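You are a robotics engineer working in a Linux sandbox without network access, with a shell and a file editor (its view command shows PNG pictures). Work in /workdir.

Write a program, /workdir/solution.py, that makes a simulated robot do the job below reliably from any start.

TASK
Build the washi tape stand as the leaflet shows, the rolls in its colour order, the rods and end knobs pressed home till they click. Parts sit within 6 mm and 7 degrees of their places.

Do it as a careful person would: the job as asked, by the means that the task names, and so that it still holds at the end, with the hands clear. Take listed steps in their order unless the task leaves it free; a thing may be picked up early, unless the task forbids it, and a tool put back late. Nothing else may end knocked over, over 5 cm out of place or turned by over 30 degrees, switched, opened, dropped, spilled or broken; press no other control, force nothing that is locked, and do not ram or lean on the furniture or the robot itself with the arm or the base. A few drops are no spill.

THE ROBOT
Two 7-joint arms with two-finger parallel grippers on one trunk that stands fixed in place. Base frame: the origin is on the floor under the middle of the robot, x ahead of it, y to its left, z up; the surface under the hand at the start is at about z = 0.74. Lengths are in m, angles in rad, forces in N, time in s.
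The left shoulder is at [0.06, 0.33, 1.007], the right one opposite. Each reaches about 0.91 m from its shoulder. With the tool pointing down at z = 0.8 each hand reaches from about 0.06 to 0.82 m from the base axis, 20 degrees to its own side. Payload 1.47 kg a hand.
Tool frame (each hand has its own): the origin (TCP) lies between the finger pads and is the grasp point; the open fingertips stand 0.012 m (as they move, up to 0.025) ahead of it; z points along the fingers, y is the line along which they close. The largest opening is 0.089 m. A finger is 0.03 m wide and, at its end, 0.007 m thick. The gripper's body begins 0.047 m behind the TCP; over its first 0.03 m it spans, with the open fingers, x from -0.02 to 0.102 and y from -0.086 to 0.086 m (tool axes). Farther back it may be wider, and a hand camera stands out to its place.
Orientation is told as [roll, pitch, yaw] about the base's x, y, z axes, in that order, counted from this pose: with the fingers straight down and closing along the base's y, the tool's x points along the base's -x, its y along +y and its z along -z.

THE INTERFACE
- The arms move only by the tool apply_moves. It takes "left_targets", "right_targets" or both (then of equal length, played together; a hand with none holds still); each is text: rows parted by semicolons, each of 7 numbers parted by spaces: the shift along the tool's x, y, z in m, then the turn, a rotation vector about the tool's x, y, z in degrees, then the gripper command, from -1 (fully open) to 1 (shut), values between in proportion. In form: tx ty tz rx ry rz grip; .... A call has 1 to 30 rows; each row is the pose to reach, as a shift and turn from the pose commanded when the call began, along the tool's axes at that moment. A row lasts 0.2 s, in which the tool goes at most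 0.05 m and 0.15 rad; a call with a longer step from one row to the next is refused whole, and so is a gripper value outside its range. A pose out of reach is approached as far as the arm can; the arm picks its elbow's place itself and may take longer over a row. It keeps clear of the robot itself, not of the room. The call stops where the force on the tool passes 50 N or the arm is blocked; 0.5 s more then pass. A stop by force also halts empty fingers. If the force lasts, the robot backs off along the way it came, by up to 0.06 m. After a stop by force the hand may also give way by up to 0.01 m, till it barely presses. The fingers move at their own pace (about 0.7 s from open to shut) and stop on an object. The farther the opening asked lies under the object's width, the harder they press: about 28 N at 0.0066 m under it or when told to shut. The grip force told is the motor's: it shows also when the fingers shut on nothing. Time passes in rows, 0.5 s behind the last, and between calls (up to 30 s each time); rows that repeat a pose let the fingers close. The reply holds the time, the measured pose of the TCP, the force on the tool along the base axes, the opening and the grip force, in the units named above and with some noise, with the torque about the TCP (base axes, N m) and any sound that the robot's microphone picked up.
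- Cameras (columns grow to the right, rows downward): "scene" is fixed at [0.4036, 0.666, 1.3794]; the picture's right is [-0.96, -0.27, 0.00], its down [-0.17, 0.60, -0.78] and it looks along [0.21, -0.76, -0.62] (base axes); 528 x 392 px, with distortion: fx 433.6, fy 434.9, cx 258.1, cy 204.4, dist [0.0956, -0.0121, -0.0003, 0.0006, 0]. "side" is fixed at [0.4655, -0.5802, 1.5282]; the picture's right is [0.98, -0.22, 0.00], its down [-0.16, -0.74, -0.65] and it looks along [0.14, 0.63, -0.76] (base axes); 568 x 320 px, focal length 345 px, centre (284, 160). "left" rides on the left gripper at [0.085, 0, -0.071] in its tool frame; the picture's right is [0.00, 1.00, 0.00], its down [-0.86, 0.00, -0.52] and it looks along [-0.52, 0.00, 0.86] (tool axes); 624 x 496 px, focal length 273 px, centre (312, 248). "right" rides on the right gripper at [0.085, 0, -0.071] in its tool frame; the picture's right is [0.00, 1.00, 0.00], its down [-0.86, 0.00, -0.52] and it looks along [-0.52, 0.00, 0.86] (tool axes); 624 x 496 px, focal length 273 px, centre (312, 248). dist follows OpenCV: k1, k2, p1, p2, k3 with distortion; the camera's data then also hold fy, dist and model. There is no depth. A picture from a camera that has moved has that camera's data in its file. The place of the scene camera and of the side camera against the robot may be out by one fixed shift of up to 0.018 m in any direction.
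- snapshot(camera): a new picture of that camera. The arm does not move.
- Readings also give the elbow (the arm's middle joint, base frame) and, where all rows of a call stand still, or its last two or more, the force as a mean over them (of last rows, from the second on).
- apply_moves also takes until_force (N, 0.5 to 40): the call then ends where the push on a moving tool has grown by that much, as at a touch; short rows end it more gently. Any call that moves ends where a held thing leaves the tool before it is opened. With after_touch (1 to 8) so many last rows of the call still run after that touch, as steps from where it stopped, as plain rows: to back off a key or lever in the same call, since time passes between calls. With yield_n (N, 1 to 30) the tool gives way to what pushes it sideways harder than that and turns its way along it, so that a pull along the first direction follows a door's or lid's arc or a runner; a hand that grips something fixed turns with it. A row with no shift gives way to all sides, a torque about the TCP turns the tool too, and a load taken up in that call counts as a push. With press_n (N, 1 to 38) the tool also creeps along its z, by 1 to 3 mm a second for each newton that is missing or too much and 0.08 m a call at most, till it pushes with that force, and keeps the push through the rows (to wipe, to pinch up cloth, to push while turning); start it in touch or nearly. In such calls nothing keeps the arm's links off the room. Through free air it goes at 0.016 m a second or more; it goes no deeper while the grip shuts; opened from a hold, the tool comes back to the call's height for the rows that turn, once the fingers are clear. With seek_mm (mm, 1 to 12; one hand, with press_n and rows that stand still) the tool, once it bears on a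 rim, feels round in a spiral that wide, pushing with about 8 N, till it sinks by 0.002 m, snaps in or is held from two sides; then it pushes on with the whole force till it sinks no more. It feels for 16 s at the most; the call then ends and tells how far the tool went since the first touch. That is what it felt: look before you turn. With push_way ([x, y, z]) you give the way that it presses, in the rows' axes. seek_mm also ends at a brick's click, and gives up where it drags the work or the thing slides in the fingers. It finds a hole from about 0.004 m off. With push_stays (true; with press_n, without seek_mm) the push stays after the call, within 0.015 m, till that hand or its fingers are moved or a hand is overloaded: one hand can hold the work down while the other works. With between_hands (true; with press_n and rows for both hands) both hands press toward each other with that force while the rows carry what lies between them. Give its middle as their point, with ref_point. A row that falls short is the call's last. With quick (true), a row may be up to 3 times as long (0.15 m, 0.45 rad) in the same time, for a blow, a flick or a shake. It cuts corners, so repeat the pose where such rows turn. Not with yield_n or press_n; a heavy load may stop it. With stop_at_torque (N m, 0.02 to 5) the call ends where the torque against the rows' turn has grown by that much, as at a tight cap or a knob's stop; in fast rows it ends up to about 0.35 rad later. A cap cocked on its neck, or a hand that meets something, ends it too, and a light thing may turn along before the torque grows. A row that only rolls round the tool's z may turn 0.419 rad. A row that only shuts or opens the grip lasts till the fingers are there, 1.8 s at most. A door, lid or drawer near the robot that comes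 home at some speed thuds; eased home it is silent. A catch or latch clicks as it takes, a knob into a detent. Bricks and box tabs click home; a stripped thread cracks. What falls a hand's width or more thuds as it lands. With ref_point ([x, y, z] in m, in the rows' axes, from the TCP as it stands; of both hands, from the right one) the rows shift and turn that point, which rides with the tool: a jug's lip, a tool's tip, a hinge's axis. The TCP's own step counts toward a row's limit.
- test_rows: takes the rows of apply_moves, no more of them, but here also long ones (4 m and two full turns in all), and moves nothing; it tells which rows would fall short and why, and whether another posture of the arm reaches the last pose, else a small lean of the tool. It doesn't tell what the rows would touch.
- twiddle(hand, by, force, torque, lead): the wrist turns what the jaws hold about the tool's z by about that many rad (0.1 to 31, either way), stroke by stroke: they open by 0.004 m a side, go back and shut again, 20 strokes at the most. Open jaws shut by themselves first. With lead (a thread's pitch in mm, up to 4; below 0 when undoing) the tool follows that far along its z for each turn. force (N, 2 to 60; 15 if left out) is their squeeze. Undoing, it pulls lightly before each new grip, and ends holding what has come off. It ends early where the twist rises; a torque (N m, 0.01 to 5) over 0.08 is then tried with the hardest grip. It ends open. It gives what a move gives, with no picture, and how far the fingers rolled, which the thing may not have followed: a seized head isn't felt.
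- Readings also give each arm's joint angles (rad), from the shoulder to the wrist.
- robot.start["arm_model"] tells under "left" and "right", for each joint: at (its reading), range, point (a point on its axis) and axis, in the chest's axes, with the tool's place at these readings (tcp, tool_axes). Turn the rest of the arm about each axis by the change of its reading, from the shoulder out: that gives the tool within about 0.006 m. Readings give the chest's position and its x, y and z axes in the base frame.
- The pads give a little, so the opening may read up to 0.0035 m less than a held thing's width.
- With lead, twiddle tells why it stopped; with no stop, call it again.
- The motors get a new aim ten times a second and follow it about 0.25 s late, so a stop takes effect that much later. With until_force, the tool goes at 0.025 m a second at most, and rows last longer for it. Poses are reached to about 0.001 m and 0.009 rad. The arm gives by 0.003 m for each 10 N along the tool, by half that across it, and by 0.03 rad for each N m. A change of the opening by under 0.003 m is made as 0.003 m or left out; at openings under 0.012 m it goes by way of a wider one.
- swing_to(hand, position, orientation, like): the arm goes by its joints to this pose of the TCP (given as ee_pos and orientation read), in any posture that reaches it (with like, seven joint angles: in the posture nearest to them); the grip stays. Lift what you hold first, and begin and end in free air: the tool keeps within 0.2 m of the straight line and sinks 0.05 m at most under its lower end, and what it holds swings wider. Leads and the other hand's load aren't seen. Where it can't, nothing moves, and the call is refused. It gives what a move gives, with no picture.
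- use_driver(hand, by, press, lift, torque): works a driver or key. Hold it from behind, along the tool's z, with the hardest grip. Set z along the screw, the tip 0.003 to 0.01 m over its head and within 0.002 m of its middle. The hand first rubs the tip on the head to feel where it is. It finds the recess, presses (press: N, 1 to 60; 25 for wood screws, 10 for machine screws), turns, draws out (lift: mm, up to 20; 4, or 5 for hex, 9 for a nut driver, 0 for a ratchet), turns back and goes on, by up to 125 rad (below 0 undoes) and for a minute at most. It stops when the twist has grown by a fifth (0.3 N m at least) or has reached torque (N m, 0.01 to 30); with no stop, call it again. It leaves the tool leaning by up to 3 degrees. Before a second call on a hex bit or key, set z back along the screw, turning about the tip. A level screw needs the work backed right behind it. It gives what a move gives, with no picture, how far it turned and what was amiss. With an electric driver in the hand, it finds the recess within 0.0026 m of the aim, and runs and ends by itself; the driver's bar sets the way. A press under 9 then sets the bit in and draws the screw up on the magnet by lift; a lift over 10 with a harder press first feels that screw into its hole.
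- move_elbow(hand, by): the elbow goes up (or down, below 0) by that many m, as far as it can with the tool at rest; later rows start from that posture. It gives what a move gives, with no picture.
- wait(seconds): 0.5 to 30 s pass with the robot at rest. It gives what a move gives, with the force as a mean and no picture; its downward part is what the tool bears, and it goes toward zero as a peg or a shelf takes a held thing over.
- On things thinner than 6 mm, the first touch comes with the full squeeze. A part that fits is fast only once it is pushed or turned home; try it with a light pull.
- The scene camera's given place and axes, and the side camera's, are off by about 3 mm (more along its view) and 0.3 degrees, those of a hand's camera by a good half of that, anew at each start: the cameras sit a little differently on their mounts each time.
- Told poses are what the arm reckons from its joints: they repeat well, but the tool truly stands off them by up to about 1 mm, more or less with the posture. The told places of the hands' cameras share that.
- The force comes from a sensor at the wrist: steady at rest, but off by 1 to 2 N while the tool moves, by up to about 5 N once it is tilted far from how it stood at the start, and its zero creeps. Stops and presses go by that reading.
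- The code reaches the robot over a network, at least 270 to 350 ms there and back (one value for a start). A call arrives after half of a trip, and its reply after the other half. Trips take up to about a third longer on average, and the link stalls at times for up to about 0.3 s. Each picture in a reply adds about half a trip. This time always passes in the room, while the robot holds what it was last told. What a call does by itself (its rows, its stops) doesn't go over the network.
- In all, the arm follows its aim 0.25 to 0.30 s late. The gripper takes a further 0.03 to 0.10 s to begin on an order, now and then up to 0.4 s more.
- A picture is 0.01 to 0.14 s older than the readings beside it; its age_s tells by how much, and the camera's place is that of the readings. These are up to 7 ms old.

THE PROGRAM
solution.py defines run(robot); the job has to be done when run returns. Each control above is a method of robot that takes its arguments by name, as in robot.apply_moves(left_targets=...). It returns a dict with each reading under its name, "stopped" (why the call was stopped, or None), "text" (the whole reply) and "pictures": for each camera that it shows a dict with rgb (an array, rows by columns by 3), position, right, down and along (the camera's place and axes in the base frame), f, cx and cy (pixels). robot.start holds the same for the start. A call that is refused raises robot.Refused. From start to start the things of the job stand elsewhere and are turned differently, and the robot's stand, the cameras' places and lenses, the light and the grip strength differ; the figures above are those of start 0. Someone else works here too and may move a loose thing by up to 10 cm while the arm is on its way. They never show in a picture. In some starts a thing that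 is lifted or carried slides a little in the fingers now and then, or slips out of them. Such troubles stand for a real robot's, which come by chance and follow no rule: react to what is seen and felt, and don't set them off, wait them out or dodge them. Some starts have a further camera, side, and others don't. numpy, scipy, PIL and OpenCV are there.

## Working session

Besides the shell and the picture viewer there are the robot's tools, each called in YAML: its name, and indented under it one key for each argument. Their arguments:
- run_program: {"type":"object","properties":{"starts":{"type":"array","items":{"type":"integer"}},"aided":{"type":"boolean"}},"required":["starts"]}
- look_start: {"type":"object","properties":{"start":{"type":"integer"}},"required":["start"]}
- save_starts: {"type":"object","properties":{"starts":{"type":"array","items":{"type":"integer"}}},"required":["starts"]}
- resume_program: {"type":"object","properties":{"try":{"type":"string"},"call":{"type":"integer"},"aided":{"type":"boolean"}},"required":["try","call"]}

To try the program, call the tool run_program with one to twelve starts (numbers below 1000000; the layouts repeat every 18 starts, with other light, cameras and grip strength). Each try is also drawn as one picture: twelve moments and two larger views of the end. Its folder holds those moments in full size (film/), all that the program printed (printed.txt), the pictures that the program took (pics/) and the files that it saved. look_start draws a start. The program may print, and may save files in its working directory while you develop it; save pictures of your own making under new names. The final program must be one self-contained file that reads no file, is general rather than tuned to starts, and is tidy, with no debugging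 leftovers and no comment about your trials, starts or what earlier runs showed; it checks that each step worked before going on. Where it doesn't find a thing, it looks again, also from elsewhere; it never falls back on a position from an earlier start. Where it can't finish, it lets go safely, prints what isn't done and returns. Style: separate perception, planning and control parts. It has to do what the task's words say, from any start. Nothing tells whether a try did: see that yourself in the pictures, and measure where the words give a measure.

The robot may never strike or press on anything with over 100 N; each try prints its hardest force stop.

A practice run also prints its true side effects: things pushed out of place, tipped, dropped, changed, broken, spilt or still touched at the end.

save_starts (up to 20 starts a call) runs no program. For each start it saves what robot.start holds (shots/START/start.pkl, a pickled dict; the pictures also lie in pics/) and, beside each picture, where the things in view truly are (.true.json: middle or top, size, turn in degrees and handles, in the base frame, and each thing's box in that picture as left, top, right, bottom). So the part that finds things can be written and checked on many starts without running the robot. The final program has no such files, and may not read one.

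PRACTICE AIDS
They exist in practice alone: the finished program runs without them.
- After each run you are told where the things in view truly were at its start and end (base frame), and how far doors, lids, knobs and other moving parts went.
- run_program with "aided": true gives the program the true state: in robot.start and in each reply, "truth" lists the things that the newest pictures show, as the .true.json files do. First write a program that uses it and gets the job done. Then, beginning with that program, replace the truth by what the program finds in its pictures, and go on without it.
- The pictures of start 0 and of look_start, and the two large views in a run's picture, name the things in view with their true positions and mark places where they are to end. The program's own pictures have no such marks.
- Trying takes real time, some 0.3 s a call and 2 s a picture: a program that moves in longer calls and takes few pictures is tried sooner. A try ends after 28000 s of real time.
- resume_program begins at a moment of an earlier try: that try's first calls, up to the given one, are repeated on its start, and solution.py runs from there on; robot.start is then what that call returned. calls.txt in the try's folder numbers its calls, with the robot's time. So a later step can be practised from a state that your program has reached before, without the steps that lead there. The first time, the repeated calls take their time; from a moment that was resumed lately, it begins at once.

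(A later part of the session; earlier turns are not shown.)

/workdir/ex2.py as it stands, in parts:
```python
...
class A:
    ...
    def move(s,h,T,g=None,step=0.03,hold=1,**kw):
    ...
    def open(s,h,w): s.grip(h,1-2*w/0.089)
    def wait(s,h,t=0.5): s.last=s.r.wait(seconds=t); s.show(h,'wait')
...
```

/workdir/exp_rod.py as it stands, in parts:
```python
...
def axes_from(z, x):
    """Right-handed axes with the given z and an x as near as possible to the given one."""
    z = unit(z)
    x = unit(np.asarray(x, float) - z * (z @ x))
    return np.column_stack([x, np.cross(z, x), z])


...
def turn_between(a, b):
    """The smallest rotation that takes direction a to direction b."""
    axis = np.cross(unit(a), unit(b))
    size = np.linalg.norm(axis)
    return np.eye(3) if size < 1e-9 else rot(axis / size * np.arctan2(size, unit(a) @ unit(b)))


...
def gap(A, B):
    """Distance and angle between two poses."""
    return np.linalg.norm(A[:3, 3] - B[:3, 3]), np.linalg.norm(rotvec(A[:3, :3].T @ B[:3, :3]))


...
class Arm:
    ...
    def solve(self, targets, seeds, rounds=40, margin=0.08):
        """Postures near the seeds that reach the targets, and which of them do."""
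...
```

View /workdir/v/a.png

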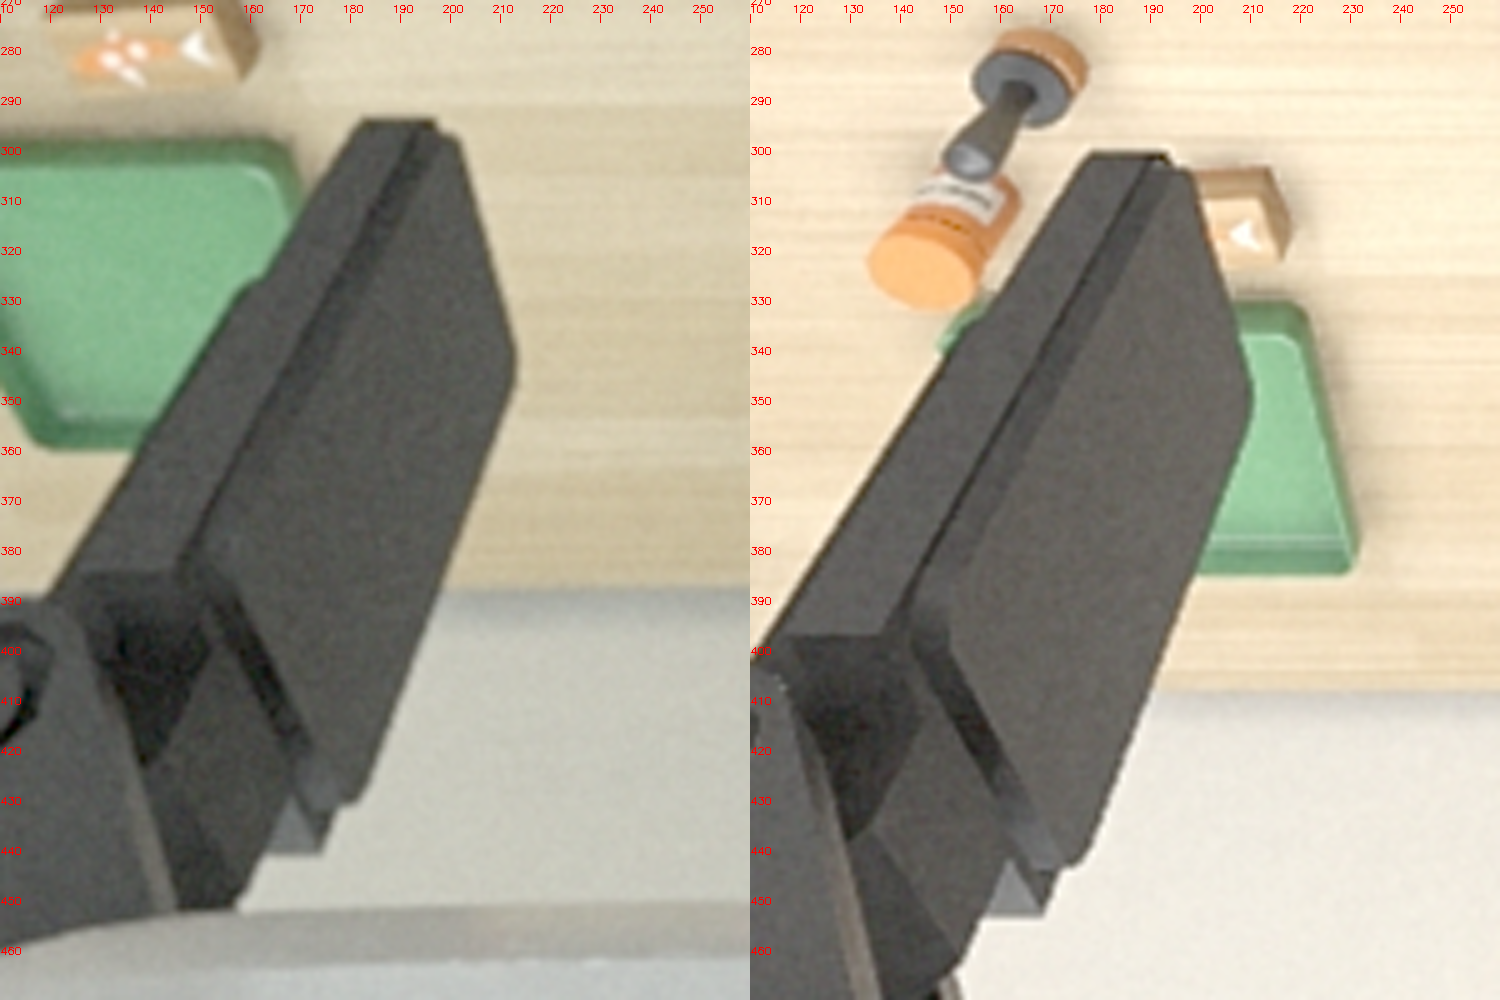

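```bash
cd /workdir; cat > src/a_geom.py <<'EOF'
"""Builds the washi tape stand: the upright, two rods, nine rolls in colour order and two end knobs.

The file has four parts: models (geometry, the parts, the robot), perception, planning and control.
The job itself, which strings them together, comes last.
"""
import warnings
from dataclasses import dataclass

import cv2
import numpy as np
from scipy.spatial import ConvexHull
from scipy.spatial.transform import Rotation

# ======================================================================================
# Models: geometry
# ======================================================================================

MM = 0.001
DEG = np.pi / 180
EX, EY, EZ = np.eye(3)
TOOL_DOWN = np.diag([-1.0, 1.0, -1.0])
HANDS = ("left", "right")


def other(hand):
    return HANDS[1 - HANDS.index(hand)]


def norm(v):
    return np.linalg.norm(v, axis=-1)


def unit(v):
    v = np.asarray(v, float)
    return v / np.maximum(norm(v), 1e-12)[..., None]


def rot(vector):
    return Rotation.from_rotvec(vector).as_matrix()


def rotvec(matrix):
    return Rotation.from_matrix(matrix).as_rotvec()


def pose(position=(0, 0, 0), axes=np.eye(3)):
    T = np.eye(4)
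    T[:3, :3], T[:3, 3] = axes, position
    return T


def inverse(T):
    return pose(-T[:3, :3].T @ T[:3, 3], T[:3, :3].T)


def apply(T, points):
    return np.asarray(points, float) @ T[:3, :3].T + T[:3, 3]


def shifted(T, shift):
    return pose(T[:3, 3] + shift, T[:3, :3])


def spin(angle):
    """The pose that is only a turn about z."""
    return pose(axes=rot(angle * EZ))


def axes_from(z, x):
    """Right-handed axes with the given z and an x as near as possible to the given one."""
    z = unit(z)
    x = unit(np.asarray(x, float) - z * (z @ x))
    return np.column_stack([x, np.cross(z, x), z])


def heading(angle):
    return np.array([np.cos(angle), np.sin(angle), 0.0])


def angle_between(a, b):
    return np.arctan2(norm(np.cross(a, b)), np.dot(a, b))


def turn_between(a, b):
    """The smallest rotation that takes direction a to direction b."""
    return rot(unit(np.cross(a, b)) * angle_between(a, b))


def blend(A, B, share):
    return pose(A[:3, 3] + share * (B[:3, 3] - A[:3, 3]),
                A[:3, :3] @ rot(share * rotvec(A[:3, :3].T @ B[:3, :3])))


def gap(A, B):
    """Distance and angle between two poses."""
    return norm(A[:3, 3] - B[:3, 3]), norm(rotvec(A[:3, :3].T @ B[:3, :3]))


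def circle(radius, z=0.0, count=40):
    angles = np.arange(count) * 2 * np.pi / count
    return np.column_stack([radius * np.cos(angles), radius * np.sin(angles), np.full(count, z)])


def grid(xs, ys, zs):
    return np.stack(np.meshgrid(xs, ys, zs, indexing="ij"), -1).reshape(-1, 3).astype(float)


def rectangle(xs, ys, z):
    return grid(xs, ys, [z])[[0, 1, 3, 2]]


def loop(points):
    """The segments (n x 2 x 3) of a closed line."""
    return np.stack([points, np.roll(points, -1, 0)], 1)


def struts(lower, upper):
    return np.stack([lower, upper], 1)


class Solid:
    """A convex body. A smooth one shows its outline wherever the line of sight grazes it."""

    def __init__(self, corners, smooth=False):
        hull = ConvexHull(corners)
        self.corners, self.smooth = hull.points[hull.vertices], smooth
        planes = np.unique(hull.equations.round(7), axis=0)
        self.normals, self.offsets = planes[:, :3], planes[:, 3]
        self.centre = (self.corners.max(0) + self.corners.min(0)) / 2
        self.radius = norm(self.corners - self.centre).max()

    def distance(self, points):
        """How far the points lie outside; a little too small off corners, negative inside."""
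        return (points @ self.normals.T + self.offsets).max(-1)

    def hides(self, eye, points, grow):
        slope = (points - eye) @ self.normals.T
        crossing = (grow - self.normals @ eye - self.offsets) / np.where(slope == 0, 1e-12, slope)
        return np.where(slope < 0, crossing, 0).max(1) < np.where(slope >= 0, crossing, 1).min(1)


def block(xs, ys, zs):
    return Solid(grid(xs, ys, zs) * MM)


def turned(*profile, count=40):
    """A body of revolution about z from (radius, z) pairs in mm."""
    return Solid(np.vstack([circle(r, z, count) for r, z in profile]) * MM, smooth=True)


class Shape:
    """Solids, the creases and colour borders on them (mm), and points that show their colour (mm)."""

    def __init__(self, solids, lines=(), skin=()):
        self.solids, self.skin = solids, np.reshape(skin, (-1, 3)) * MM
        pieces = [np.zeros((0, 2, 3))]
        for a, b in (segment for line in lines for segment in line):
            stops = np.linspace(a, b, int(norm(b - a) / 20) + 2) * MM
            pieces.append(struts(stops[:-1], stops[1:]))
        self.lines = np.vstack(pieces)
        self.corners = np.vstack([solid.corners for solid in solids])
        self.centre = (self.corners.max(0) + self.corners.min(0)) / 2
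        self.radius = norm(self.corners - self.centre).max()


@dataclass(eq=False)
class Thing:
    name: str
    shape: Shape
    pose: np.ndarray

    @property
    def centre(self):
        return apply(self.pose, self.shape.centre)

    def at(self, T):
        return Thing(self.name, self.shape, T)


EOF
cat > src/b_parts.py <<'EOF'
# ======================================================================================
# Models: the kit (sizes in mm)
# ======================================================================================

TABLE_Z = 0.74
BOARD_Z = TABLE_Z + 9 * MM
LONG_ORDER = ("red", "orange", "yellow", "green", "blue", "purple")
SHORT_ORDER = ("pink", "teal", "black")
ROD_LENGTH = {"long rod": 93.0, "short rod": 48.0}
HOLE_HEIGHT = {"long rod": 61.0, "short rod": 125.0}
TENON, PIN, ROLL_WIDTH = 12.0, 8.0, 15.0


def box_lines(xs, ys, zs):
    lower, upper = rectangle(xs, ys, zs[0]), rectangle(xs, ys, zs[1])
    return [loop(lower), loop(upper), struts(lower, upper)]


def roll_shape(outer=22.2, core=13.8, bore=12.3):
    """Origin in the middle, z along the axis."""
    faces = (-ROLL_WIDTH / 2, ROLL_WIDTH / 2)
    return Shape([turned(*[(outer, z) for z in faces])],
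                 [loop(circle(r, z)) for r in (outer, core, bore) for z in faces],
                 [circle(18, z, 24) for z in faces])


def rod_shape(length, radius=12.0, tenon=6.6, pin=4.75, chamfer=2.5):
    """Origin at the shoulder, z from the tenon to the brass pin."""
    end = length + PIN
    solids = [turned((radius, 0), (radius, length - chamfer), (radius - chamfer, length)),
              turned((tenon - 1, -TENON), (tenon, 1 - TENON), (tenon, 2)),
              turned((pin, length - 2), (pin, end - 1), (pin - 1, end))]
    lines = [circle(radius, 0), circle(radius, length - chamfer), circle(pin, length)]
    return Shape(solids, map(loop, lines), [circle(radius, z, 10) for z in np.linspace(5, length - 7, 6)])


def knob_shape(radius=17.0, height=17.0, rim=11.0, top=10.0):
    """Origin in the middle of the face with the hole, z toward the dome."""
    profile = [(radius - 1, 0), (radius, 1), (radius, rim), ((radius + top) / 2 + 1, (rim + height) / 2 + 1), (top, height)]
    return Shape([turned(*profile)], skin=[circle(r, z, 12) for r, z in ((4, height), (top, height), (radius, 6))])


def upright_shape(half=25.0, thick=8.0, height=152.0, corner=12.0, chamfer=2.0, hole=7.0, ring=9.2, holes=None):
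    """Origin in the middle of the foot, z up its length; the holes open toward -y."""
    arc = np.linspace(0, np.pi / 2, 7)
    side = np.vstack([[half, chamfer], np.column_stack([half - corner + corner * np.cos(arc),
                                                        height - corner + corner * np.sin(arc)])])
    x, z = np.vstack([side, side[::-1] * (-1, 1)]).T
    faces = [np.column_stack([x, np.full(len(x), y), z]) for y in (-thick, thick)]
    foot = rectangle((chamfer - half, half - chamfer), (chamfer - thick, thick - chamfer), 0)
    rings = [circle(r)[:, [0, 2, 1]] + (0, -thick, level) for r in (hole, ring) for level in holes or HOLE_HEIGHT.values()]
    return Shape([Solid(np.vstack(faces + [foot]) * MM, smooth=True)], map(loop, faces + rings),
                 grid((-17, 17), (-thick, thick), np.linspace(12, 138, 10)))


def base_shape(slot_x=25.4, slot_y=8.4, slot_at=48.0, hx=50.0, hy=80.0, height=31.0):
    """Origin in the middle of the underside; the slot lies toward +y."""
    sizes = (-hx, hx), (-hy, hy), (0, height)
    slot = rectangle((-slot_x, slot_x), (slot_at - slot_y, slot_at + slot_y), height)
    return Shape([block(*sizes)], box_lines(*sizes) + [loop(slot)],
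                 grid(np.linspace(-40, 40, 5), (-70, -45, -20, 5, 28, 69), [height]))


def plain_box(xs, ys, zs):
    return Shape([block(xs, ys, zs)], box_lines(xs, ys, zs))


ROLL, KNOB, UPRIGHT, BASE = roll_shape(), knob_shape(), upright_shape(), base_shape()
RODS = {name: rod_shape(length) for name, length in ROD_LENGTH.items()}
BOARD = Shape([block((-150, 150), (-330, 330), (-9, 0))], [loop(rectangle((-150, 150), (-330, 330), 0))])


EOF
cat > src/e_fit.py <<'EOF'
# ======================================================================================
# Perception: fitting shapes to the edges in pictures
# ======================================================================================

class View:
    """One picture of a hand camera, with the camera's pose and the things that may block its sight."""

    def __init__(self, picture, T, screens=()):
        self.rgb = cv2.GaussianBlur(np.asarray(picture["rgb"], np.float32), (0, 0), 0.6)
        self.f, self.middle = picture["f"], np.array([picture["cx"], picture["cy"]])
        self.size = np.array(self.rgb.shape[1::-1])
        self.pose, self.screens = T, list(screens)

    def project(self, points):
        """Pixel places and depths of points in the base frame."""
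        local = (points - self.pose[:3, 3]) @ self.pose[:3, :3]
        return self.middle + self.f * local[..., :2] / np.maximum(local[..., 2:], 5 * MM), local[..., 2]

    def sample(self, pixels, image=None):
        flat = (pixels.reshape(-1, pixels.shape[-2], 2) - 0.5).astype(np.float32)
        values = cv2.remap(self.rgb if image is None else image, flat, None, cv2.INTER_LINEAR,
                           borderMode=cv2.BORDER_REPLICATE)
        return values.reshape(pixels.shape[:-1] + values.shape[2:])

    def sees(self, points, own=None, others=()):
        """Which points are in the picture and hidden neither by their own thing nor by others."""
        pixels, depth = self.project(points)
        seen = (depth > 15 * MM) & (pixels > 4).all(-1) & (pixels < self.size - 4).all(-1)
        eye = self.pose[:3, 3]
        blockers = [(thing, 1.0 * MM) for thing in [*self.screens, *others]] + [(own, -0.15 * MM)] * (own is not None)
        for thing, grow in blockers:
            back = inverse(thing.pose)
            local_eye, local = apply(back, eye), apply(back, points)
            rays = unit(local - local_eye)
            for solid in thing.shape.solids:
                near = seen & (norm(np.cross(rays, solid.centre - local_eye)) < solid.radius + 2 * MM)
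                if near.any():
                    seen[near] = ~solid.hides(local_eye, local[near], grow)
        return seen

    def outline(self, thing, others=(), spacing=2.5):
        """Evenly spread points (in the thing's frame) on its visible edges, with the edges' normals in the picture."""
        segments = [thing.shape.lines]
        for solid in thing.shape.solids:
            pixels, depth = self.project(apply(thing.pose, solid.corners))
            if solid.smooth and depth.min() > 10 * MM:
                segments.append(loop(solid.corners[cv2.convexHull(pixels.astype(np.float32), returnPoints=False)[:, 0]]))
        segments = np.vstack(segments)
        pixels, depth = self.project(apply(thing.pose, segments))
        keep = (depth.min(1) > 10 * MM) & (pixels.max(1) > 0).all(1) & (pixels.min(1) < self.size).all(1)
        segments, runs = segments[keep], pixels[keep, 1] - pixels[keep, 0]
        if not keep.any():
            return np.zeros((0, 3)), np.zeros((0, 2))
        lengths = norm(runs)
        ends = np.cumsum(lengths)
        stops = np.arange(spacing / 2, ends[-1], max(spacing, ends[-1] / 900))
        index = np.searchsorted(ends, stops)
        share = ((ends[index] - stops) / lengths[index])[:, None]
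        points = share * segments[index, 0] + (1 - share) * segments[index, 1]
        seen = self.sees(apply(thing.pose, points), thing, others)
        return points[seen], unit(runs[index][seen])[:, ::-1] * (1, -1)

    def edges_near(self, pixels, normals, reach):
        """For each pixel, the offset along its normal to the likeliest edge, and that edge's contrast (0 to 1)."""
        offsets = np.arange(-np.ceil(1.5 * reach) - 1.5, np.ceil(1.5 * reach) + 1.6, 0.5)
        lines = pixels[:, None] + offsets[:, None] * normals[:, None]
        along = (normals[:, ::-1] * (1, -1))[:, None]
        colours = sum(self.sample(lines + step * along) for step in (-1, 0, 1)) / 3
        change = norm(colours[:, 3:] - colours[:, :-3]) / (colours[:, 3:].mean(2) + colours[:, :-3].mean(2) + 60)
        before, here, after = change[:, :-2], change[:, 1:-1], change[:, 2:]
        places = offsets[1:-4] + 0.75 + 0.25 * (after - before) / np.maximum(2 * here - before - after, 1e-6)
        contrast = np.where((here >= before) & (here > after), np.clip((here - 0.012) / (here + 0.05), 0, 1), 0)
        best = (contrast * np.exp(-0.5 * np.minimum((places / reach) ** 2, 50))).argmax(1)
        rows = np.arange(len(pixels))
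        return np.where(contrast[rows, best] > 0, places[rows, best], 0), contrast[rows, best]


@dataclass
class Fit:
    pose: np.ndarray
    support: float
    count: int


def looseness(shift, turn):
    """How far a pose may be off: shifts in mm and turns in degrees, along and about three axes."""
    return np.concatenate([np.broadcast_to(shift, 3) * MM, np.broadcast_to(turn, 3) * DEG])


def fit_pose(thing, views, slack, axes=np.eye(3), others=(), reaches=(6, 4, 2.5, 1.5, 1, 1), pivot=None):
    """Moves the thing, within the slack (told in the given axes), till its edges lie on those in the views.

    The support is the share of the visible edge points that end on an edge in a picture.
    """
    pivot = thing.centre if pivot is None else pivot
    state, support, count = np.zeros(6), 0.0, 0

    def moved():
        turn = rot(axes @ state[3:])
        return pose(pivot + axes @ state[:3] - turn @ pivot, turn) @ thing.pose

    for reach in reaches:
        T, rows, misses, weights = moved(), [], [], []
        for view in views:
            points, normals = view.outline(thing.at(T), others)
            if len(points) == 0:
                continue
            points = apply(T, points)
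            pixels, depth = view.project(points)
            offset, contrast = view.edges_near(pixels, normals, reach)
            inward = -(normals * (pixels - view.middle)).sum(1) / view.f
            pull = (np.column_stack([normals, inward]) * (view.f / depth)[:, None]) @ view.pose[:3, :3].T
            lever = points - pivot - axes @ state[:3]
            rows.append(np.hstack([pull @ axes, np.cross(lever, pull) @ axes]) * slack)
            misses.append(offset)
            weights.append(contrast)
        if not rows:
            return Fit(thing.pose, 0.0, 0)
        J, miss, contrast = np.vstack(rows), np.concatenate(misses), np.concatenate(weights)
        step = np.zeros(6)
        for width in (1.0, 0.7, 0.5, 0.4):
            weight = 0.5 * contrast / (1 + ((miss - J @ step) / (width * reach)) ** 2) ** 2 / max(reach / 2, 1) ** 2
            step = np.linalg.solve(J.T @ (weight[:, None] * J) + np.eye(6), J.T @ (weight * miss) - state / slack)
        state = state + step * slack
        support = np.mean(np.minimum(contrast / 0.3, 1) * np.exp(-0.5 * ((miss - J @ step) / 0.7) ** 2))
        count = len(miss)
    return Fit(moved(), support, count)


EOF
cat > lib.py <<'EOF'
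import glob,json,pickle,sys,time
exec(''.join(open(f).read() for f in sorted(glob.glob('/workdir/src/*.py'))))
np.set_printoptions(precision=4,suppress=True,linewidth=200)
def load(f):
    d=json.load(open(f[:-4]+'.json')); d['rgb']=cv2.imread(f)[:,:,::-1].copy(); return d
def told(p): return pose(p['position'],axes_from(np.array(p['along']),np.array(p['right'])))
def survey(i): return pickle.load(open(f'/workdir/data/survey{i}.pkl','rb'))
def draw(view,things,others=(),scale=3,crop=True,pad=25,gamma=0.75,match=False):
    im=(255*(np.clip(view.rgb,0,255)/255)**gamma).astype(np.uint8)[:,:,::-1]
    im=cv2.resize(im,None,fx=scale,fy=scale,interpolation=cv2.INTER_CUBIC).copy(); allp=[]
    for t in things:
        P,N=view.outline(t,[o for o in others if o is not t])
        if not len(P): continue
        uv,_=view.project(apply(t.pose,P)); allp.append(uv)
        for u in uv: cv2.circle(im,(int(u[0]*scale),int(u[1]*scale)),1 if scale>2 else 0,(0,0,255),-1)
    if crop and allp:
        a=np.vstack(allp); lo=np.maximum((a.min(0)-pad)*scale,0).astype(int); hi=((a.max(0)+pad)*scale).astype(int)
        im=im[lo[1]:hi[1],lo[0]:hi[0]]
    return im
def sheet(ims,out,width=1600):
    rows=[[]];w=0
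    for im in ims:
        if w+im.shape[1]>width and rows[-1]: rows.append([]);w=0
        rows[-1].append(im);w+=im.shape[1]
    H=sum(max(i.shape[0] for i in r) for r in rows); W=max(sum(i.shape[1] for i in r) for r in rows)
    M=np.zeros((H,W,3),np.uint8);y=0
    for r in rows:
        x=0
        for im in r: M[y:y+im.shape[0],x:x+im.shape[1]]=im; x+=im.shape[1]
        y+=max(i.shape[0] for i in r)
    cv2.imwrite(out,M)
EOF
cat > t3.py <<'EOF'
from lib import *
from scipy.optimize import least_squares
# finger silhouette lines: initial guess, fit each camera, then average residuals per line
def fshape(p,w=44.4):
    L=[]
    for s in (-1,1):
        L+=[[(-p[0],s*w,-20),(-p[0],s*w,8)],[(-11,s*(w+p[8]),p[1]),(11,s*(w+p[8]),p[1])],[(15,s*(w+3),p[2]),(15,s*(w+6.5),p[2])],
            [(15,s*(w+p[3]),10),(15,s*(w+p[4]),-1)],[(15,s*(w+p[5]),-5),(15,s*(w+p[6]),-22)]]
    return np.array(L,float)
for i in (10,3,0):
  log,tr=survey(i)
  for h in HANDS:
    st=pickle.load(open(f'shots/{i}/start.pkl','rb'))
    T=pose(st[h+'_ee_pos'],Rotation.from_euler('xyz',st[h+'_orientation']).as_matrix()@TOOL_DOWN)
    M=inverse(T)@told(st['pictures'][h]); print(i,h,M[:3,3],M[:3,2],M[:3,0],st[h+'_opening'])
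v=View(log[0][2],M)
for uv,(ax,val) in [((212,350),(1,-44.4)),((183,427),(1,-44.4)),((202,299),(1,-44.4)),((212,336),(1,-44.4)),((183,293.5),(0,15)),((196,293.5),(0,15)),((181,295),(0,15)),((162,325),(0,15)),((157,330),(0,15)),((121,388),(0,15))]:
    d=M[:3,:3]@np.array([(uv[0]-312)/272.9,(uv[1]-248)/272.9,1]); t=(val*MM-M[ax,3])/d[ax]; print(uv,(M[:3,3]+t*d)/MM)
EOF
python3 t3.py
```

```text
10 left [ 0.0852 -0.0004 -0.069 ] [-0.5177 -0.0006  0.8556] [0.0007 1.     0.0011] 0.0888
10 right [ 0.0858 -0.     -0.072 ] [-0.5173 -0.0008  0.8558] [-0.      1.      0.0009] 0.0888
3 left [ 0.0852  0.     -0.0698] [-0.5177  0.0002  0.8555] [0.0007 1.     0.0002] 0.0887
3 right [ 0.0856 -0.0001 -0.0716] [-0.5174 -0.0009  0.8557] [0.0001 1.     0.0011] 0.0887
0 left [ 0.0848 -0.0002 -0.0693] [-0.5173  0.      0.8558] [-0.0005  1.     -0.0003] 0.0888
0 right [ 0.0852 -0.0002 -0.0718] [-0.5165 -0.0008  0.8563] [-0.0016  1.     -0.    ] 0.0888
(212, 350) [-15.1907 -44.4      7.8526]
(183, 427) [-15.0972 -44.4    -23.6212]
(202, 299) [ 11.3399 -44.4     11.2321]
(212, 336) [ -9.934  -44.4     11.0511]
(183, 293.5) [ 15.     -50.7381  10.3094]
(196, 293.5) [ 15.     -45.6542  10.2995]
(181, 295) [ 15.     -51.1572   9.4277]
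(162, 325) [ 15.     -51.303   -5.9219]
(157, 330) [ 15.     -51.9348  -8.1161]
(121, 388) [ 15.     -51.8126 -28.3144]
```

```bash
cd /workdir; cat > exp.py <<'EOF'
def run(robot):
    a=A(robot)
    def mount(h,n=1):
        for k in range(n):
            p=robot.snapshot(camera=h)['pictures'][h]
            a.last=robot.wait(seconds=0.5)
            C=pose(p['position'],axes_from(np.array(p['along']),np.array(p['right'])))
            M=inverse(a.pose(h))@C
            print(h,M[:3,3]*1000,np.degrees([M[0,2]+0.5173,M[1,2],M[0,0]]),a.last[h+'_ee_pos'],a.last[h+'_orientation'],p['position'],p['along'])
    a.show=lambda *x:None
    h='right'
    mount(h,3)
    a.move(h,pose([0.4,-0.2,0.95],axes_from([0,1,-1],EZ*0.3-EX)));robot.wait(seconds=1.5);mount(h,3)
    r=a.move(h,pose([0.4,-0.2,1.0],axes_from([0,1,-1],EZ-EX)));print(list(r['pictures']));robot.wait(seconds=1.5);mount(h,3)
EOF
cat src/a_geom.py src/d_kin.py ex2.py exp.py > solution.py
```

```text
(no output)
```

run_program:
  starts: [10,3]

```text
start 10: the program ran to its end; ended at 26 s after 22 calls; force stops 0; side effects: none; picture: runs/020_start10/film.png
truly, at the start (base frame, m): upright middle [0.305, 0.001, 0.757], turned -90.0 degrees; washi roll middle [0.507, -0.335, 0.755], turned -162.0 degrees; washi roll middle [0.432, 0.126, 0.756], turned 145.0 degrees; washi roll middle [0.414, -0.274, 0.756], turned 1.0 degrees; washi roll middle [0.48, -0.135, 0.756], turned 90.0 degrees; washi roll middle [0.27, -0.13, 0.756], turned -98.0 degrees; washi roll middle [0.38, 0.21, 0.756], turned 10.0 degrees; washi roll middle [0.527, -0.217, 0.756], turned -166.0 degrees; washi roll middle [0.396, -0.14, 0.756], turned -30.0 degrees; washi roll middle [0.307, -0.329, 0.756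], turned 141.0 degrees; long rod middle [0.48, 0.25, 0.809], turned 90.0 degrees; end knob middle [0.295, 0.23, 0.757], turned 90.0 degrees; short rod middle [0.53, 0.076, 0.761], turned 75.0 degrees; end knob middle [0.295, 0.155, 0.757], turned 90.0 degrees; stand base middle [0.45, 0.0, 0.764], turned -90.0 degrees; project board middle [0.39, 0.0, 0.752], turned -90.0 degrees
truly, at the end (base frame, m): upright middle [0.305, 0.001, 0.757], turned -90.0 degrees; washi roll middle [0.507, -0.335, 0.755], turned -162.0 degrees; washi roll middle [0.432, 0.126, 0.756], turned 145.0 degrees; washi roll middle [0.414, -0.274, 0.756], turned 1.0 degrees; washi roll middle [0.48, -0.135, 0.756], turned 90.0 degrees; washi roll middle [0.27, -0.13, 0.756], turned -98.0 degrees; washi roll middle [0.38, 0.21, 0.756], turned 10.0 degrees; washi roll middle [0.527, -0.217, 0.756], turned -166.0 degrees; washi roll middle [0.396, -0.14, 0.756], turned -30.0 degrees; washi roll middle [0.307, -0.329, 0.756], turned 141.0 degrees; long rod middle [0.48, 0.25, 0.809], turned 90.0 degrees; end knob middle [0.295, 0.23, 0.757], turned 90.0 degrees; short rod middle [0.53, 0.076, 0.761], turned 75.0 degrees; end knob middle [0.295, 0.155, 0.757], turned 90.0 degrees; stand base middle [0.45, 0.0, 0.764], turned -90.0 degrees; project board middle [0.39, 0.0, 0.752], turned -90.0 degrees
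right [ 85.7562  -0.1439 -71.9715] [-0.0095 -0.0853 -0.0579] [0.5664, -0.2928, 1.0033] [-0.002, -0.002, 0.0] [ 0.4805 -0.2928  1.0751] [ 0.5192 -0.0032 -0.8547]
right [ 85.7562  -0.0439 -71.9717] [ 0.0014 -0.0452 -0.0045] [0.5663, -0.2928, 1.0033] [-0.002, -0.002, 0.0] [ 0.4804 -0.2927  1.0751] [ 0.519  -0.0025 -0.8548]
right [ 85.856   -0.0441 -72.0719] [ 0.0014 -0.0452 -0.0045] [0.5664, -0.2928, 1.0033] [-0.002, -0.002, 0.0] [ 0.4804 -0.2927  1.0752] [ 0.519  -0.0025 -0.8548]
right [ 85.7749   0.8031 -71.7426] [-0.0114 -0.1133 -0.0381] [0.3996, -0.1995, 0.9499] [0.777, 0.148, -0.148] [ 0.3159 -0.2373  1.0137] [ 0.5053  0.5298 -0.6811]
right [ 85.7749   0.8031 -71.7426] [-0.0155 -0.1121 -0.0334] [0.3996, -0.1995, 0.9499] [0.777, 0.148, -0.148] [ 0.3159 -0.2373  1.0137] [ 0.5054  0.5298 -0.6811]
right [ 85.7749   0.8031 -71.7426] [-0.0114 -0.1133 -0.034 ] [0.3996, -0.1995, 0.9499] [0.777, 0.148, -0.148] [ 0.3159 -0.2373  1.0137] [ 0.5053  0.5298 -0.6811]
[]
right [ 86.04     0.3136 -71.7374] [-0.0124 -0.1031  0.0084] [0.3998, -0.1998, 0.9997] [0.681, 0.419, -0.468] [ 0.3297 -0.2147  1.0858] [ 0.4225  0.3885 -0.8189]
right [ 86.04     0.3136 -71.7374] [-0.0158 -0.0998  0.0101] [0.3998, -0.1998, 0.9997] [0.681, 0.419, -0.468] [ 0.3297 -0.2147  1.0858] [ 0.4226  0.3885 -0.8189]
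right [ 86.04     0.3136 -71.7374] [-0.0158 -0.0998  0.0101] [0.3998, -0.1998, 0.9997] [0.681, 0.419, -0.468] [ 0.3297 -0.2147  1.0858] [ 0.4226  0.3885 -0.8189]

start 3: the program ran to its end; ended at 27 s after 22 calls; force stops 0; side effects: none; picture: runs/020_start3/film.png
truly, at the start (base frame, m): upright middle [0.4, 0.075, 0.757], turned -145.0 degrees; washi roll middle [0.567, -0.215, 0.756], turned -124.0 degrees; washi roll middle [0.461, 0.207, 0.756], turned 4.0 degrees; washi roll middle [0.493, -0.238, 0.754], turned -91.0 degrees; washi roll middle [0.623, -0.119, 0.756], turned 48.0 degrees; washi roll middle [0.622, -0.033, 0.756], turned 40.0 degrees; washi roll middle [0.335, 0.408, 0.755], turned -157.0 degrees; washi roll middle [0.363, -0.026, 0.756], turned -2.0 degrees; washi roll middle [0.352, -0.112, 0.756], turned 98.0 degrees; washi roll middle [0.35, -0.193, 0.756], turned -34.0 degrees; long rod middle [0.58, 0.35, 0.809], turned 90.0 degrees; end knob middle [0.395, 0.33, 0.757], turned 90.0 degrees; short rod middle [0.632, 0.214, 0.761], turned -56.0 degrees; end knob middle [0.36, 0.25, 0.757], turned -57.0 degrees; stand base middle [0.55, 0.1, 0.764], turned -90.0 degrees; project board middle [0.49, 0.1, 0.752], turned -90.0 degrees
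truly, at the end (base frame, m): upright middle [0.4, 0.075, 0.757], turned -145.0 degrees; washi roll middle [0.567, -0.215, 0.756], turned -124.0 degrees; washi roll middle [0.461, 0.207, 0.756], turned 4.0 degrees; washi roll middle [0.493, -0.238, 0.754], turned -91.0 degrees; washi roll middle [0.623, -0.119, 0.756], turned 48.0 degrees; washi roll middle [0.622, -0.033, 0.756], turned 40.0 degrees; washi roll middle [0.335, 0.408, 0.755], turned -157.0 degrees; washi roll middle [0.363, -0.026, 0.756], turned -2.0 degrees; washi roll middle [0.352, -0.112, 0.756], turned 98.0 degrees; washi roll middle [0.35, -0.193, 0.756], turned -34.0 degrees; long rod middle [0.58, 0.35, 0.809], turned 90.0 degrees; end knob middle [0.395, 0.33, 0.757], turned 90.0 degrees; short rod middle [0.632, 0.214, 0.761], turned -56.0 degrees; end knob middle [0.36, 0.25, 0.757], turned -57.0 degrees; stand base middle [0.55, 0.1, 0.764], turned -90.0 degrees; project board middle [0.49, 0.1, 0.752], turned -90.0 degrees
right [ 85.601   -0.4288 -71.5   ] [ 0.0025 -0.0707  0.0057] [0.4467, -0.1202, 1.0293] [0.0, 0.0, 0.002] [ 0.3611 -0.1208  1.1008] [ 0.5173 -0.0002 -0.8559]
right [ 85.5004  -0.129  -71.5   ] [-0.0043 -0.0536  0.0111] [0.4467, -0.1203, 1.0293] [0.0, 0.0, 0.002] [ 0.3612 -0.1206  1.1008] [ 0.5174  0.0001 -0.8558]
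right [ 85.6004  -0.1288 -71.6   ] [-0.0043 -0.0536  0.0044] [0.4468, -0.1203, 1.0293] [0.0, 0.0, 0.002] [ 0.3612 -0.1206  1.1009] [ 0.5174  0.0001 -0.8558]
right [ 85.551    0.7419 -71.6339] [ 0.0076 -0.0386  0.0632] [0.3994, -0.2001, 0.9499] [0.775, 0.15, -0.147] [ 0.3161 -0.2379  1.0138] [ 0.503   0.5304 -0.6823]
right [ 85.551    0.7419 -71.6339] [ 0.0076 -0.0386  0.0632] [0.3994, -0.2001, 0.9499] [0.775, 0.15, -0.147] [ 0.3161 -0.2379  1.0138] [ 0.503   0.5304 -0.6823]
right [ 85.551    0.7419 -71.6339] [ 0.0076 -0.0386  0.0608] [0.3994, -0.2001, 0.9499] [0.775, 0.15, -0.147] [ 0.3161 -0.2379  1.0138] [ 0.503   0.5304 -0.6823]
[]
right [ 85.7678   0.1466 -71.2831] [-0.0259  0.052   0.0755] [0.4003, -0.1996, 0.9999] [0.68, 0.417, -0.469] [ 0.3302 -0.2142  1.0854] [ 0.4256  0.3882 -0.8174]
right [ 85.7678   0.1466 -71.2831] [-0.0259  0.052   0.072 ] [0.4003, -0.1996, 0.9999] [0.68, 0.417, -0.469] [ 0.3302 -0.2142  1.0854] [ 0.4256  0.3882 -0.8174]
right [ 85.7678   0.1466 -71.2831] [-0.0259  0.052   0.072 ] [0.4003, -0.1996, 0.9999] [0.68, 0.417, -0.469] [ 0.3302 -0.2142  1.0854] [ 0.4256  0.3882 -0.8174]
```

```bash
cd /workdir; cat > t3.py <<'EOF'
from lib import *
MOUNT=pose((85*MM,0,-70.8*MM),axes_from((-0.5173,0,0.8558),EY))
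def flines(p,w=44.4):
    L=[]
    for s in (-1,1):
        L+=[[(-p[0],s*w,-20),(-p[0],s*w,6)],[(-9,s*w,p[1]),(10,s*w,p[1])],[(15,s*(w+2.3),p[2]),(15,s*(w+5.7),p[2])],
            [(15,s*(w+p[3]),9),(15,s*(w+p[3]),-3)],[(15,s*(w+p[4]),-9),(15,s*(w+p[4]),-25)]]
    return np.array(L,float)
p=np.array([15,11.5,11,7,7.6])
S=[survey(i)[0] for i in range(18)]
V={(i,h):[View(pp,MOUNT) for hh,T,pp in S[i] if hh==h] for i in range(18) for h in HANDS}
del S
tiny=[block((0,1),(0,1),(-300,-299))]
for it in range(4):
    L=flines(p); sh=Shape(tiny,[L]); res=[[] for _ in L]; out=[]
    for key,views in V.items():
        f=fit_pose(Thing('f',sh,np.eye(4)),views,looseness(3,0.2),reaches=(12,8,5,3,2,1.5,1,1),pivot=MOUNT[:3,3])
        M=inverse(f.pose)@MOUNT
        out.append([*(M[:3,3]-MOUNT[:3,3])/MM,*rotvec(f.pose[:3,:3])/DEG,f.support])
        for k,l in enumerate(L):
            t=Thing('l',Shape(tiny,[[l]]),f.pose); r=[]
            for v in views:
                P,N=v.outline(t); uv,d=v.project(apply(t.pose,P)); o,c=v.edges_near(uv,N,2)
                ax=[EX*-1,EZ,EZ,EY*np.sign(l[0,1]),EY*np.sign(l[0,1])][k%5]
                g=((v.project(apply(t.pose,P+ax*MM))[0]-uv)*N).sum(1)
                r+=list((o/g)[c>0.3])
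            res[k].append(np.median(r))
    out=np.array(out); res=np.array(res)
    print(p,'mean',out.mean(0),'sd',out.std(0)); print('  res',res.mean(1),res.std(1))
    p=p+(res.mean(1)[:5]+res.mean(1)[5:])/2
print(out.round(2))
EOF
time python3 t3.py
```

```text
[15.  11.5 11.   7.   7.6] mean [-0.9364 -0.0784  0.7449  0.0189 -0.0779 -0.0122  0.874 ] sd [1.0423 0.8903 1.5946 0.0767 0.0474 0.069  0.035 ]
  res [-0.0667  0.0092 -0.4987 -0.26    0.0556 -0.0734  0.0293 -0.4562 -0.2003  0.0824] [0.2082 0.029  0.1384 0.1504 0.1237 0.2115 0.0357 0.1569 0.142  0.1272]
[14.9299 11.5192 10.5226  6.7699  7.669 ] mean [-0.8842 -0.0805  0.8155  0.0218 -0.0234 -0.0169  0.9349] sd [0.9993 0.7485 1.6035 0.1105 0.0589 0.0855 0.0273]
  res [-0.0105 -0.0246 -0.0323 -0.0349 -0.0015  0.0234  0.0089 -0.0064  0.0098  0.0071] [0.271  0.0646 0.1125 0.0972 0.0471 0.2534 0.0384 0.0897 0.0884 0.0727]
[14.9364 11.5113 10.5032  6.7573  7.6718] mean [-0.8793 -0.0827  0.8175  0.0229 -0.0155 -0.0167  0.9351] sd [0.9991 0.7465 1.6047 0.1111 0.0587 0.0853 0.0274]
  res [-0.0145 -0.0277 -0.028  -0.0258 -0.0049  0.0224  0.007  -0.0006  0.0173  0.0017] [0.2728 0.0673 0.112  0.0957 0.0467 0.2527 0.0394 0.0903 0.0897 0.072 ]
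[14.9403 11.501  10.4889  6.7531  7.6702] mean [-0.8813 -0.082   0.8093  0.0225 -0.0142 -0.0168  0.935 ] sd [0.9987 0.7458 1.6046 0.1114 0.0587 0.0856 0.0274]
  res [-0.016  -0.0283 -0.028  -0.0242 -0.0059  0.0213  0.009  -0.0016  0.0192  0.0007] [0.273  0.0669 0.1128 0.0954 0.0464 0.2519 0.0385 0.0903 0.089  0.0714]
[[ 0.46  0.91 -1.99  0.15 -0.04  0.11  0.95]
 [-1.31 -0.14  0.5  -0.05 -0.03 -0.06  0.94]
 [-0.73 -1.58 -0.64 -0.01 -0.06 -0.1   0.91]
 [ 0.88  0.55  3.32  0.   -0.06 -0.01  0.92]
 [ 0.6  -0.48 -0.44  0.06 -0.04  0.02  0.94]
 [-0.25  0.67  2.09 -0.04 -0.07 -0.02  0.96]
 [-0.72 -0.36  0.98  0.07 -0.06  0.04  0.94]
 [ 0.   -0.07  3.11 -0.09 -0.12 -0.12  0.96]
 [ 0.82 -0.15  2.14  0.06 -0.12  0.11  0.94]
 [-3.55 -0.07  2.62 -0.    0.16 -0.05  0.92]
 [-0.88 -0.38  2.86 -0.1  -0.08  0.09  0.94]
 [ 0.15 -0.6   1.59 -0.16 -0.12  0.06  0.89]
 [-0.67 -0.16  0.74 -0.    0.01  0.02  0.89]
 [-1.31 -0.31  2.23 -0.14  0.01 -0.03  0.96]
 [-2.73 -0.95  0.94  0.16  0.01 -0.08  0.94]
 [-0.66  0.55 -1.27 -0.   -0.01 -0.    0.97]
 [-1.09 -0.31  0.62 -0.01 -0.03  0.12  0.96]
 [-0.98 -1.33 -0.28 -0.15 -0.03 -0.1   0.91]
 [-1.71  0.53  2.36  0.04  0.03  0.11  0.96]
 [-0.63 -0.98  1.02 -0.01  0.01 -0.13  0.89]
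 [-1.71  0.24 -0.93 -0.    0.06  0.07  0.96]
 [-0.28 -0.63  0.13 -0.02 -0.01 -0.08  0.93]
 [ 0.79 -1.53  1.65  0.05 -0.06 -0.11  0.95]
 [-0.08 -0.6   0.93 -0.14 -0.04 -0.08  0.94]
 [-0.75 -0.61  0.47  0.05  0.07 -0.01  0.94]
 [-1.    0.13 -2.52  0.07 -0.02 -0.1   0.97]
 [-1.75 -0.14  0.41  0.08  0.06 -0.12  0.84]
 [-0.33  0.61 -1.37  0.08 -0.07 -0.06  0.92]
 [-0.63  0.91 -0.35  0.14 -0.04  0.14  0.95]
 [-1.11  0.32  4.34 -0.07  0.01 -0.04  0.96]
 [-1.79  0.88 -0.45  0.29  0.04 -0.05  0.92]
 [-1.34  1.17 -0.59  0.01 -0.01  0.08  0.96]
 [-1.    1.42  1.82  0.39  0.01  0.03  0.92]
 [-2.61 -1.21  3.34  0.02  0.07 -0.23  0.92]
 [-1.99  0.15 -0.86  0.09 -0.02 -0.03  0.92]
 [-1.82  0.57  0.63 -0.03  0.06  0.02  0.96]]
real	0m8.445s
user	0m7.600s
sys	0m0.856s
```

```bash
cd /workdir; python3 - <<'EOF'
s=open('src/e_fit.py').read()
old=s[s.index("        change = norm(colours[:, 3:]"):s.index("        best = (contrast")]
new='''        change = norm(colours[:, 3:] - colours[:, :-3])
        before, here, after = change[:, :-2], change[:, 1:-1], change[:, 2:]
        places = offsets[1:-4] + 0.75 + 0.25 * (after - before) / np.maximum(2 * here - before - after, 1e-6)
        share = here / (colours[:, 4:-1].mean(2) + colours[:, 1:-4].mean(2) + 60)
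        contrast = np.where((here >= before) & (here > after), np.clip((share - 0.012) / (share + 0.05), 0, 1), 0)
'''
open('src/e_fit.py','w').write(s.replace(old,new))
EOF
sed -i 's/^print(out.round(2))/print(out[:,:3].round(1).T)/' t3.py; python3 t3.py
```

```text
[15.  11.5 11.   7.   7.6] mean [-0.9595 -0.1019  0.455   0.0305 -0.1101 -0.0209  0.8514] sd [1.1285 1.0224 1.594  0.0872 0.0494 0.0626 0.0445]
  res [ 0.1696  0.0073 -0.5063 -0.0695  0.1673  0.2354  0.0251 -0.5034 -0.072   0.1574] [0.1607 0.0266 0.1427 0.1082 0.1729 0.2309 0.0272 0.184  0.104  0.1617]
[15.2025 11.5162 10.4951  6.9292  7.7623] mean [-0.9335 -0.0598  0.5368  0.0107 -0.0571 -0.0237  0.9536] sd [0.9913 0.7259 1.5991 0.1043 0.0673 0.0922 0.0168]
  res [ 0.0355  0.0025 -0.0505 -0.0425  0.0209  0.032   0.0132 -0.0153 -0.023   0.0242] [0.1657 0.0378 0.0824 0.0768 0.0582 0.1665 0.0328 0.0776 0.0694 0.0754]
[15.2362 11.5241 10.4622  6.8965  7.7849] mean [-0.9032 -0.0712  0.5854  0.014  -0.0235 -0.0203  0.9571] sd [0.9845 0.7029 1.6026 0.1122 0.0706 0.0946 0.0158]
  res [ 0.0057 -0.0058 -0.0291 -0.0186 -0.0004  0.005   0.0055  0.0068  0.0005 -0.0008] [0.1763 0.0399 0.0832 0.0715 0.0507 0.1675 0.0325 0.076  0.0689 0.0693]
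[15.2416 11.5239 10.451   6.8874  7.7843] mean [-0.9029 -0.0714  0.5915  0.0141 -0.0182 -0.0202  0.9571] sd [0.9837 0.7015 1.6033 0.113  0.071  0.0949 0.016 ]
  res [ 0.006  -0.0072 -0.0258 -0.0144 -0.0034  0.0053  0.0032  0.0094  0.005  -0.0046] [0.1773 0.0401 0.0853 0.0715 0.0505 0.1666 0.0327 0.0744 0.0681 0.0698]
[[ 0.4 -1.3 -0.7  0.8  0.5 -0.3 -0.8 -0.   0.8 -3.6 -0.9  0.2 -0.7 -1.3 -2.7 -0.7 -1.1 -1.  -1.7 -0.7 -1.7 -0.3  0.7 -0.1 -0.8 -1.  -1.8 -0.3 -0.6 -1.1 -1.8 -1.4 -1.  -2.7 -1.9 -1.8]
 [ 0.9 -0.2 -1.4  0.5 -0.4  0.6 -0.3 -0.1 -0.1 -0.1 -0.4 -0.5 -0.2 -0.3 -0.9  0.5 -0.3 -1.2  0.5 -0.9  0.2 -0.6 -1.4 -0.6 -0.6  0.1 -0.1  0.6  0.9  0.3  0.8  1.1  1.4 -1.2  0.1  0.5]
 [-2.3  0.3 -0.7  3.  -0.8  1.9  0.7  2.9  1.9  2.4  2.7  1.5  0.4  2.1  0.8 -1.5  0.4 -0.4  2.1  0.7 -1.2 -0.2  1.4  0.7  0.2 -2.8  0.2 -1.5 -0.6  4.1 -0.6 -0.8  1.6  3.1 -1.   0.5]]
```

```bash
cd /workdir; python3 - <<'EOF'
s=open('t3.py').read()
s=s.replace("p=np.array([15,11.5,11,7,7.6])","p=np.array([15.24,11.52,10.45,6.89,7.78]);mean=np.array([-0.9,0,0.59])*MM")
s=s.replace("t=Thing('l',Shape(tiny,[[l]]),f.pose); r=[]","t=Thing('l',Shape(tiny,[[l]]),shifted(f.pose,mean)); r=[]")
s=s.replace("    p=p+(res","    mean=np.zeros(3)\n    p=p+(res").replace("range(4):","range(3):")
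open('t3.py','w').write(s)
EOF
python3 t3.py | head -6
```

```text
[15.24 11.52 10.45  6.89  7.78] mean [-0.9087 -0.0705  0.5832  0.0138 -0.0223 -0.0205  0.957 ] sd [0.9847 0.7036 1.6029 0.1123 0.0703 0.0944 0.0159]
  res [-0.902  -0.6051  0.4317  0.6478  0.466  -0.9032 -0.5954  0.4676  0.6685  0.3807] [0.1832 0.035  0.09   0.0833 0.3273 0.172  0.0316 0.0814 0.0789 0.3678]
[14.3374 10.9198 10.8997  7.5482  8.2034] mean [-0.2601 -0.0593 -0.1291  0.0123 -0.1224 -0.0265  0.9023] sd [1.0766 0.9408 1.5944 0.072  0.0508 0.0677 0.0386]
  res [ 0.1478  0.0237 -0.1476 -0.0956  0.1367  0.1585  0.039  -0.1185 -0.0766  0.1331] [0.1262 0.0272 0.093  0.1074 0.1317 0.1641 0.0274 0.1111 0.0921 0.1366]
[14.4906 10.9511 10.7666  7.462   8.3383] mean [-0.1713 -0.0661  0.0031  0.0128 -0.0337 -0.0223  0.9574] sd [0.9946 0.7328 1.6038 0.1055 0.0682 0.0868 0.0146]
  res [ 0.0062 -0.0006 -0.0368 -0.0312  0.0053  0.0075  0.0091  0.0031 -0.0088  0.0067] [0.1682 0.0392 0.0822 0.0787 0.0515 0.1639 0.03   0.0808 0.0736 0.0671]
```

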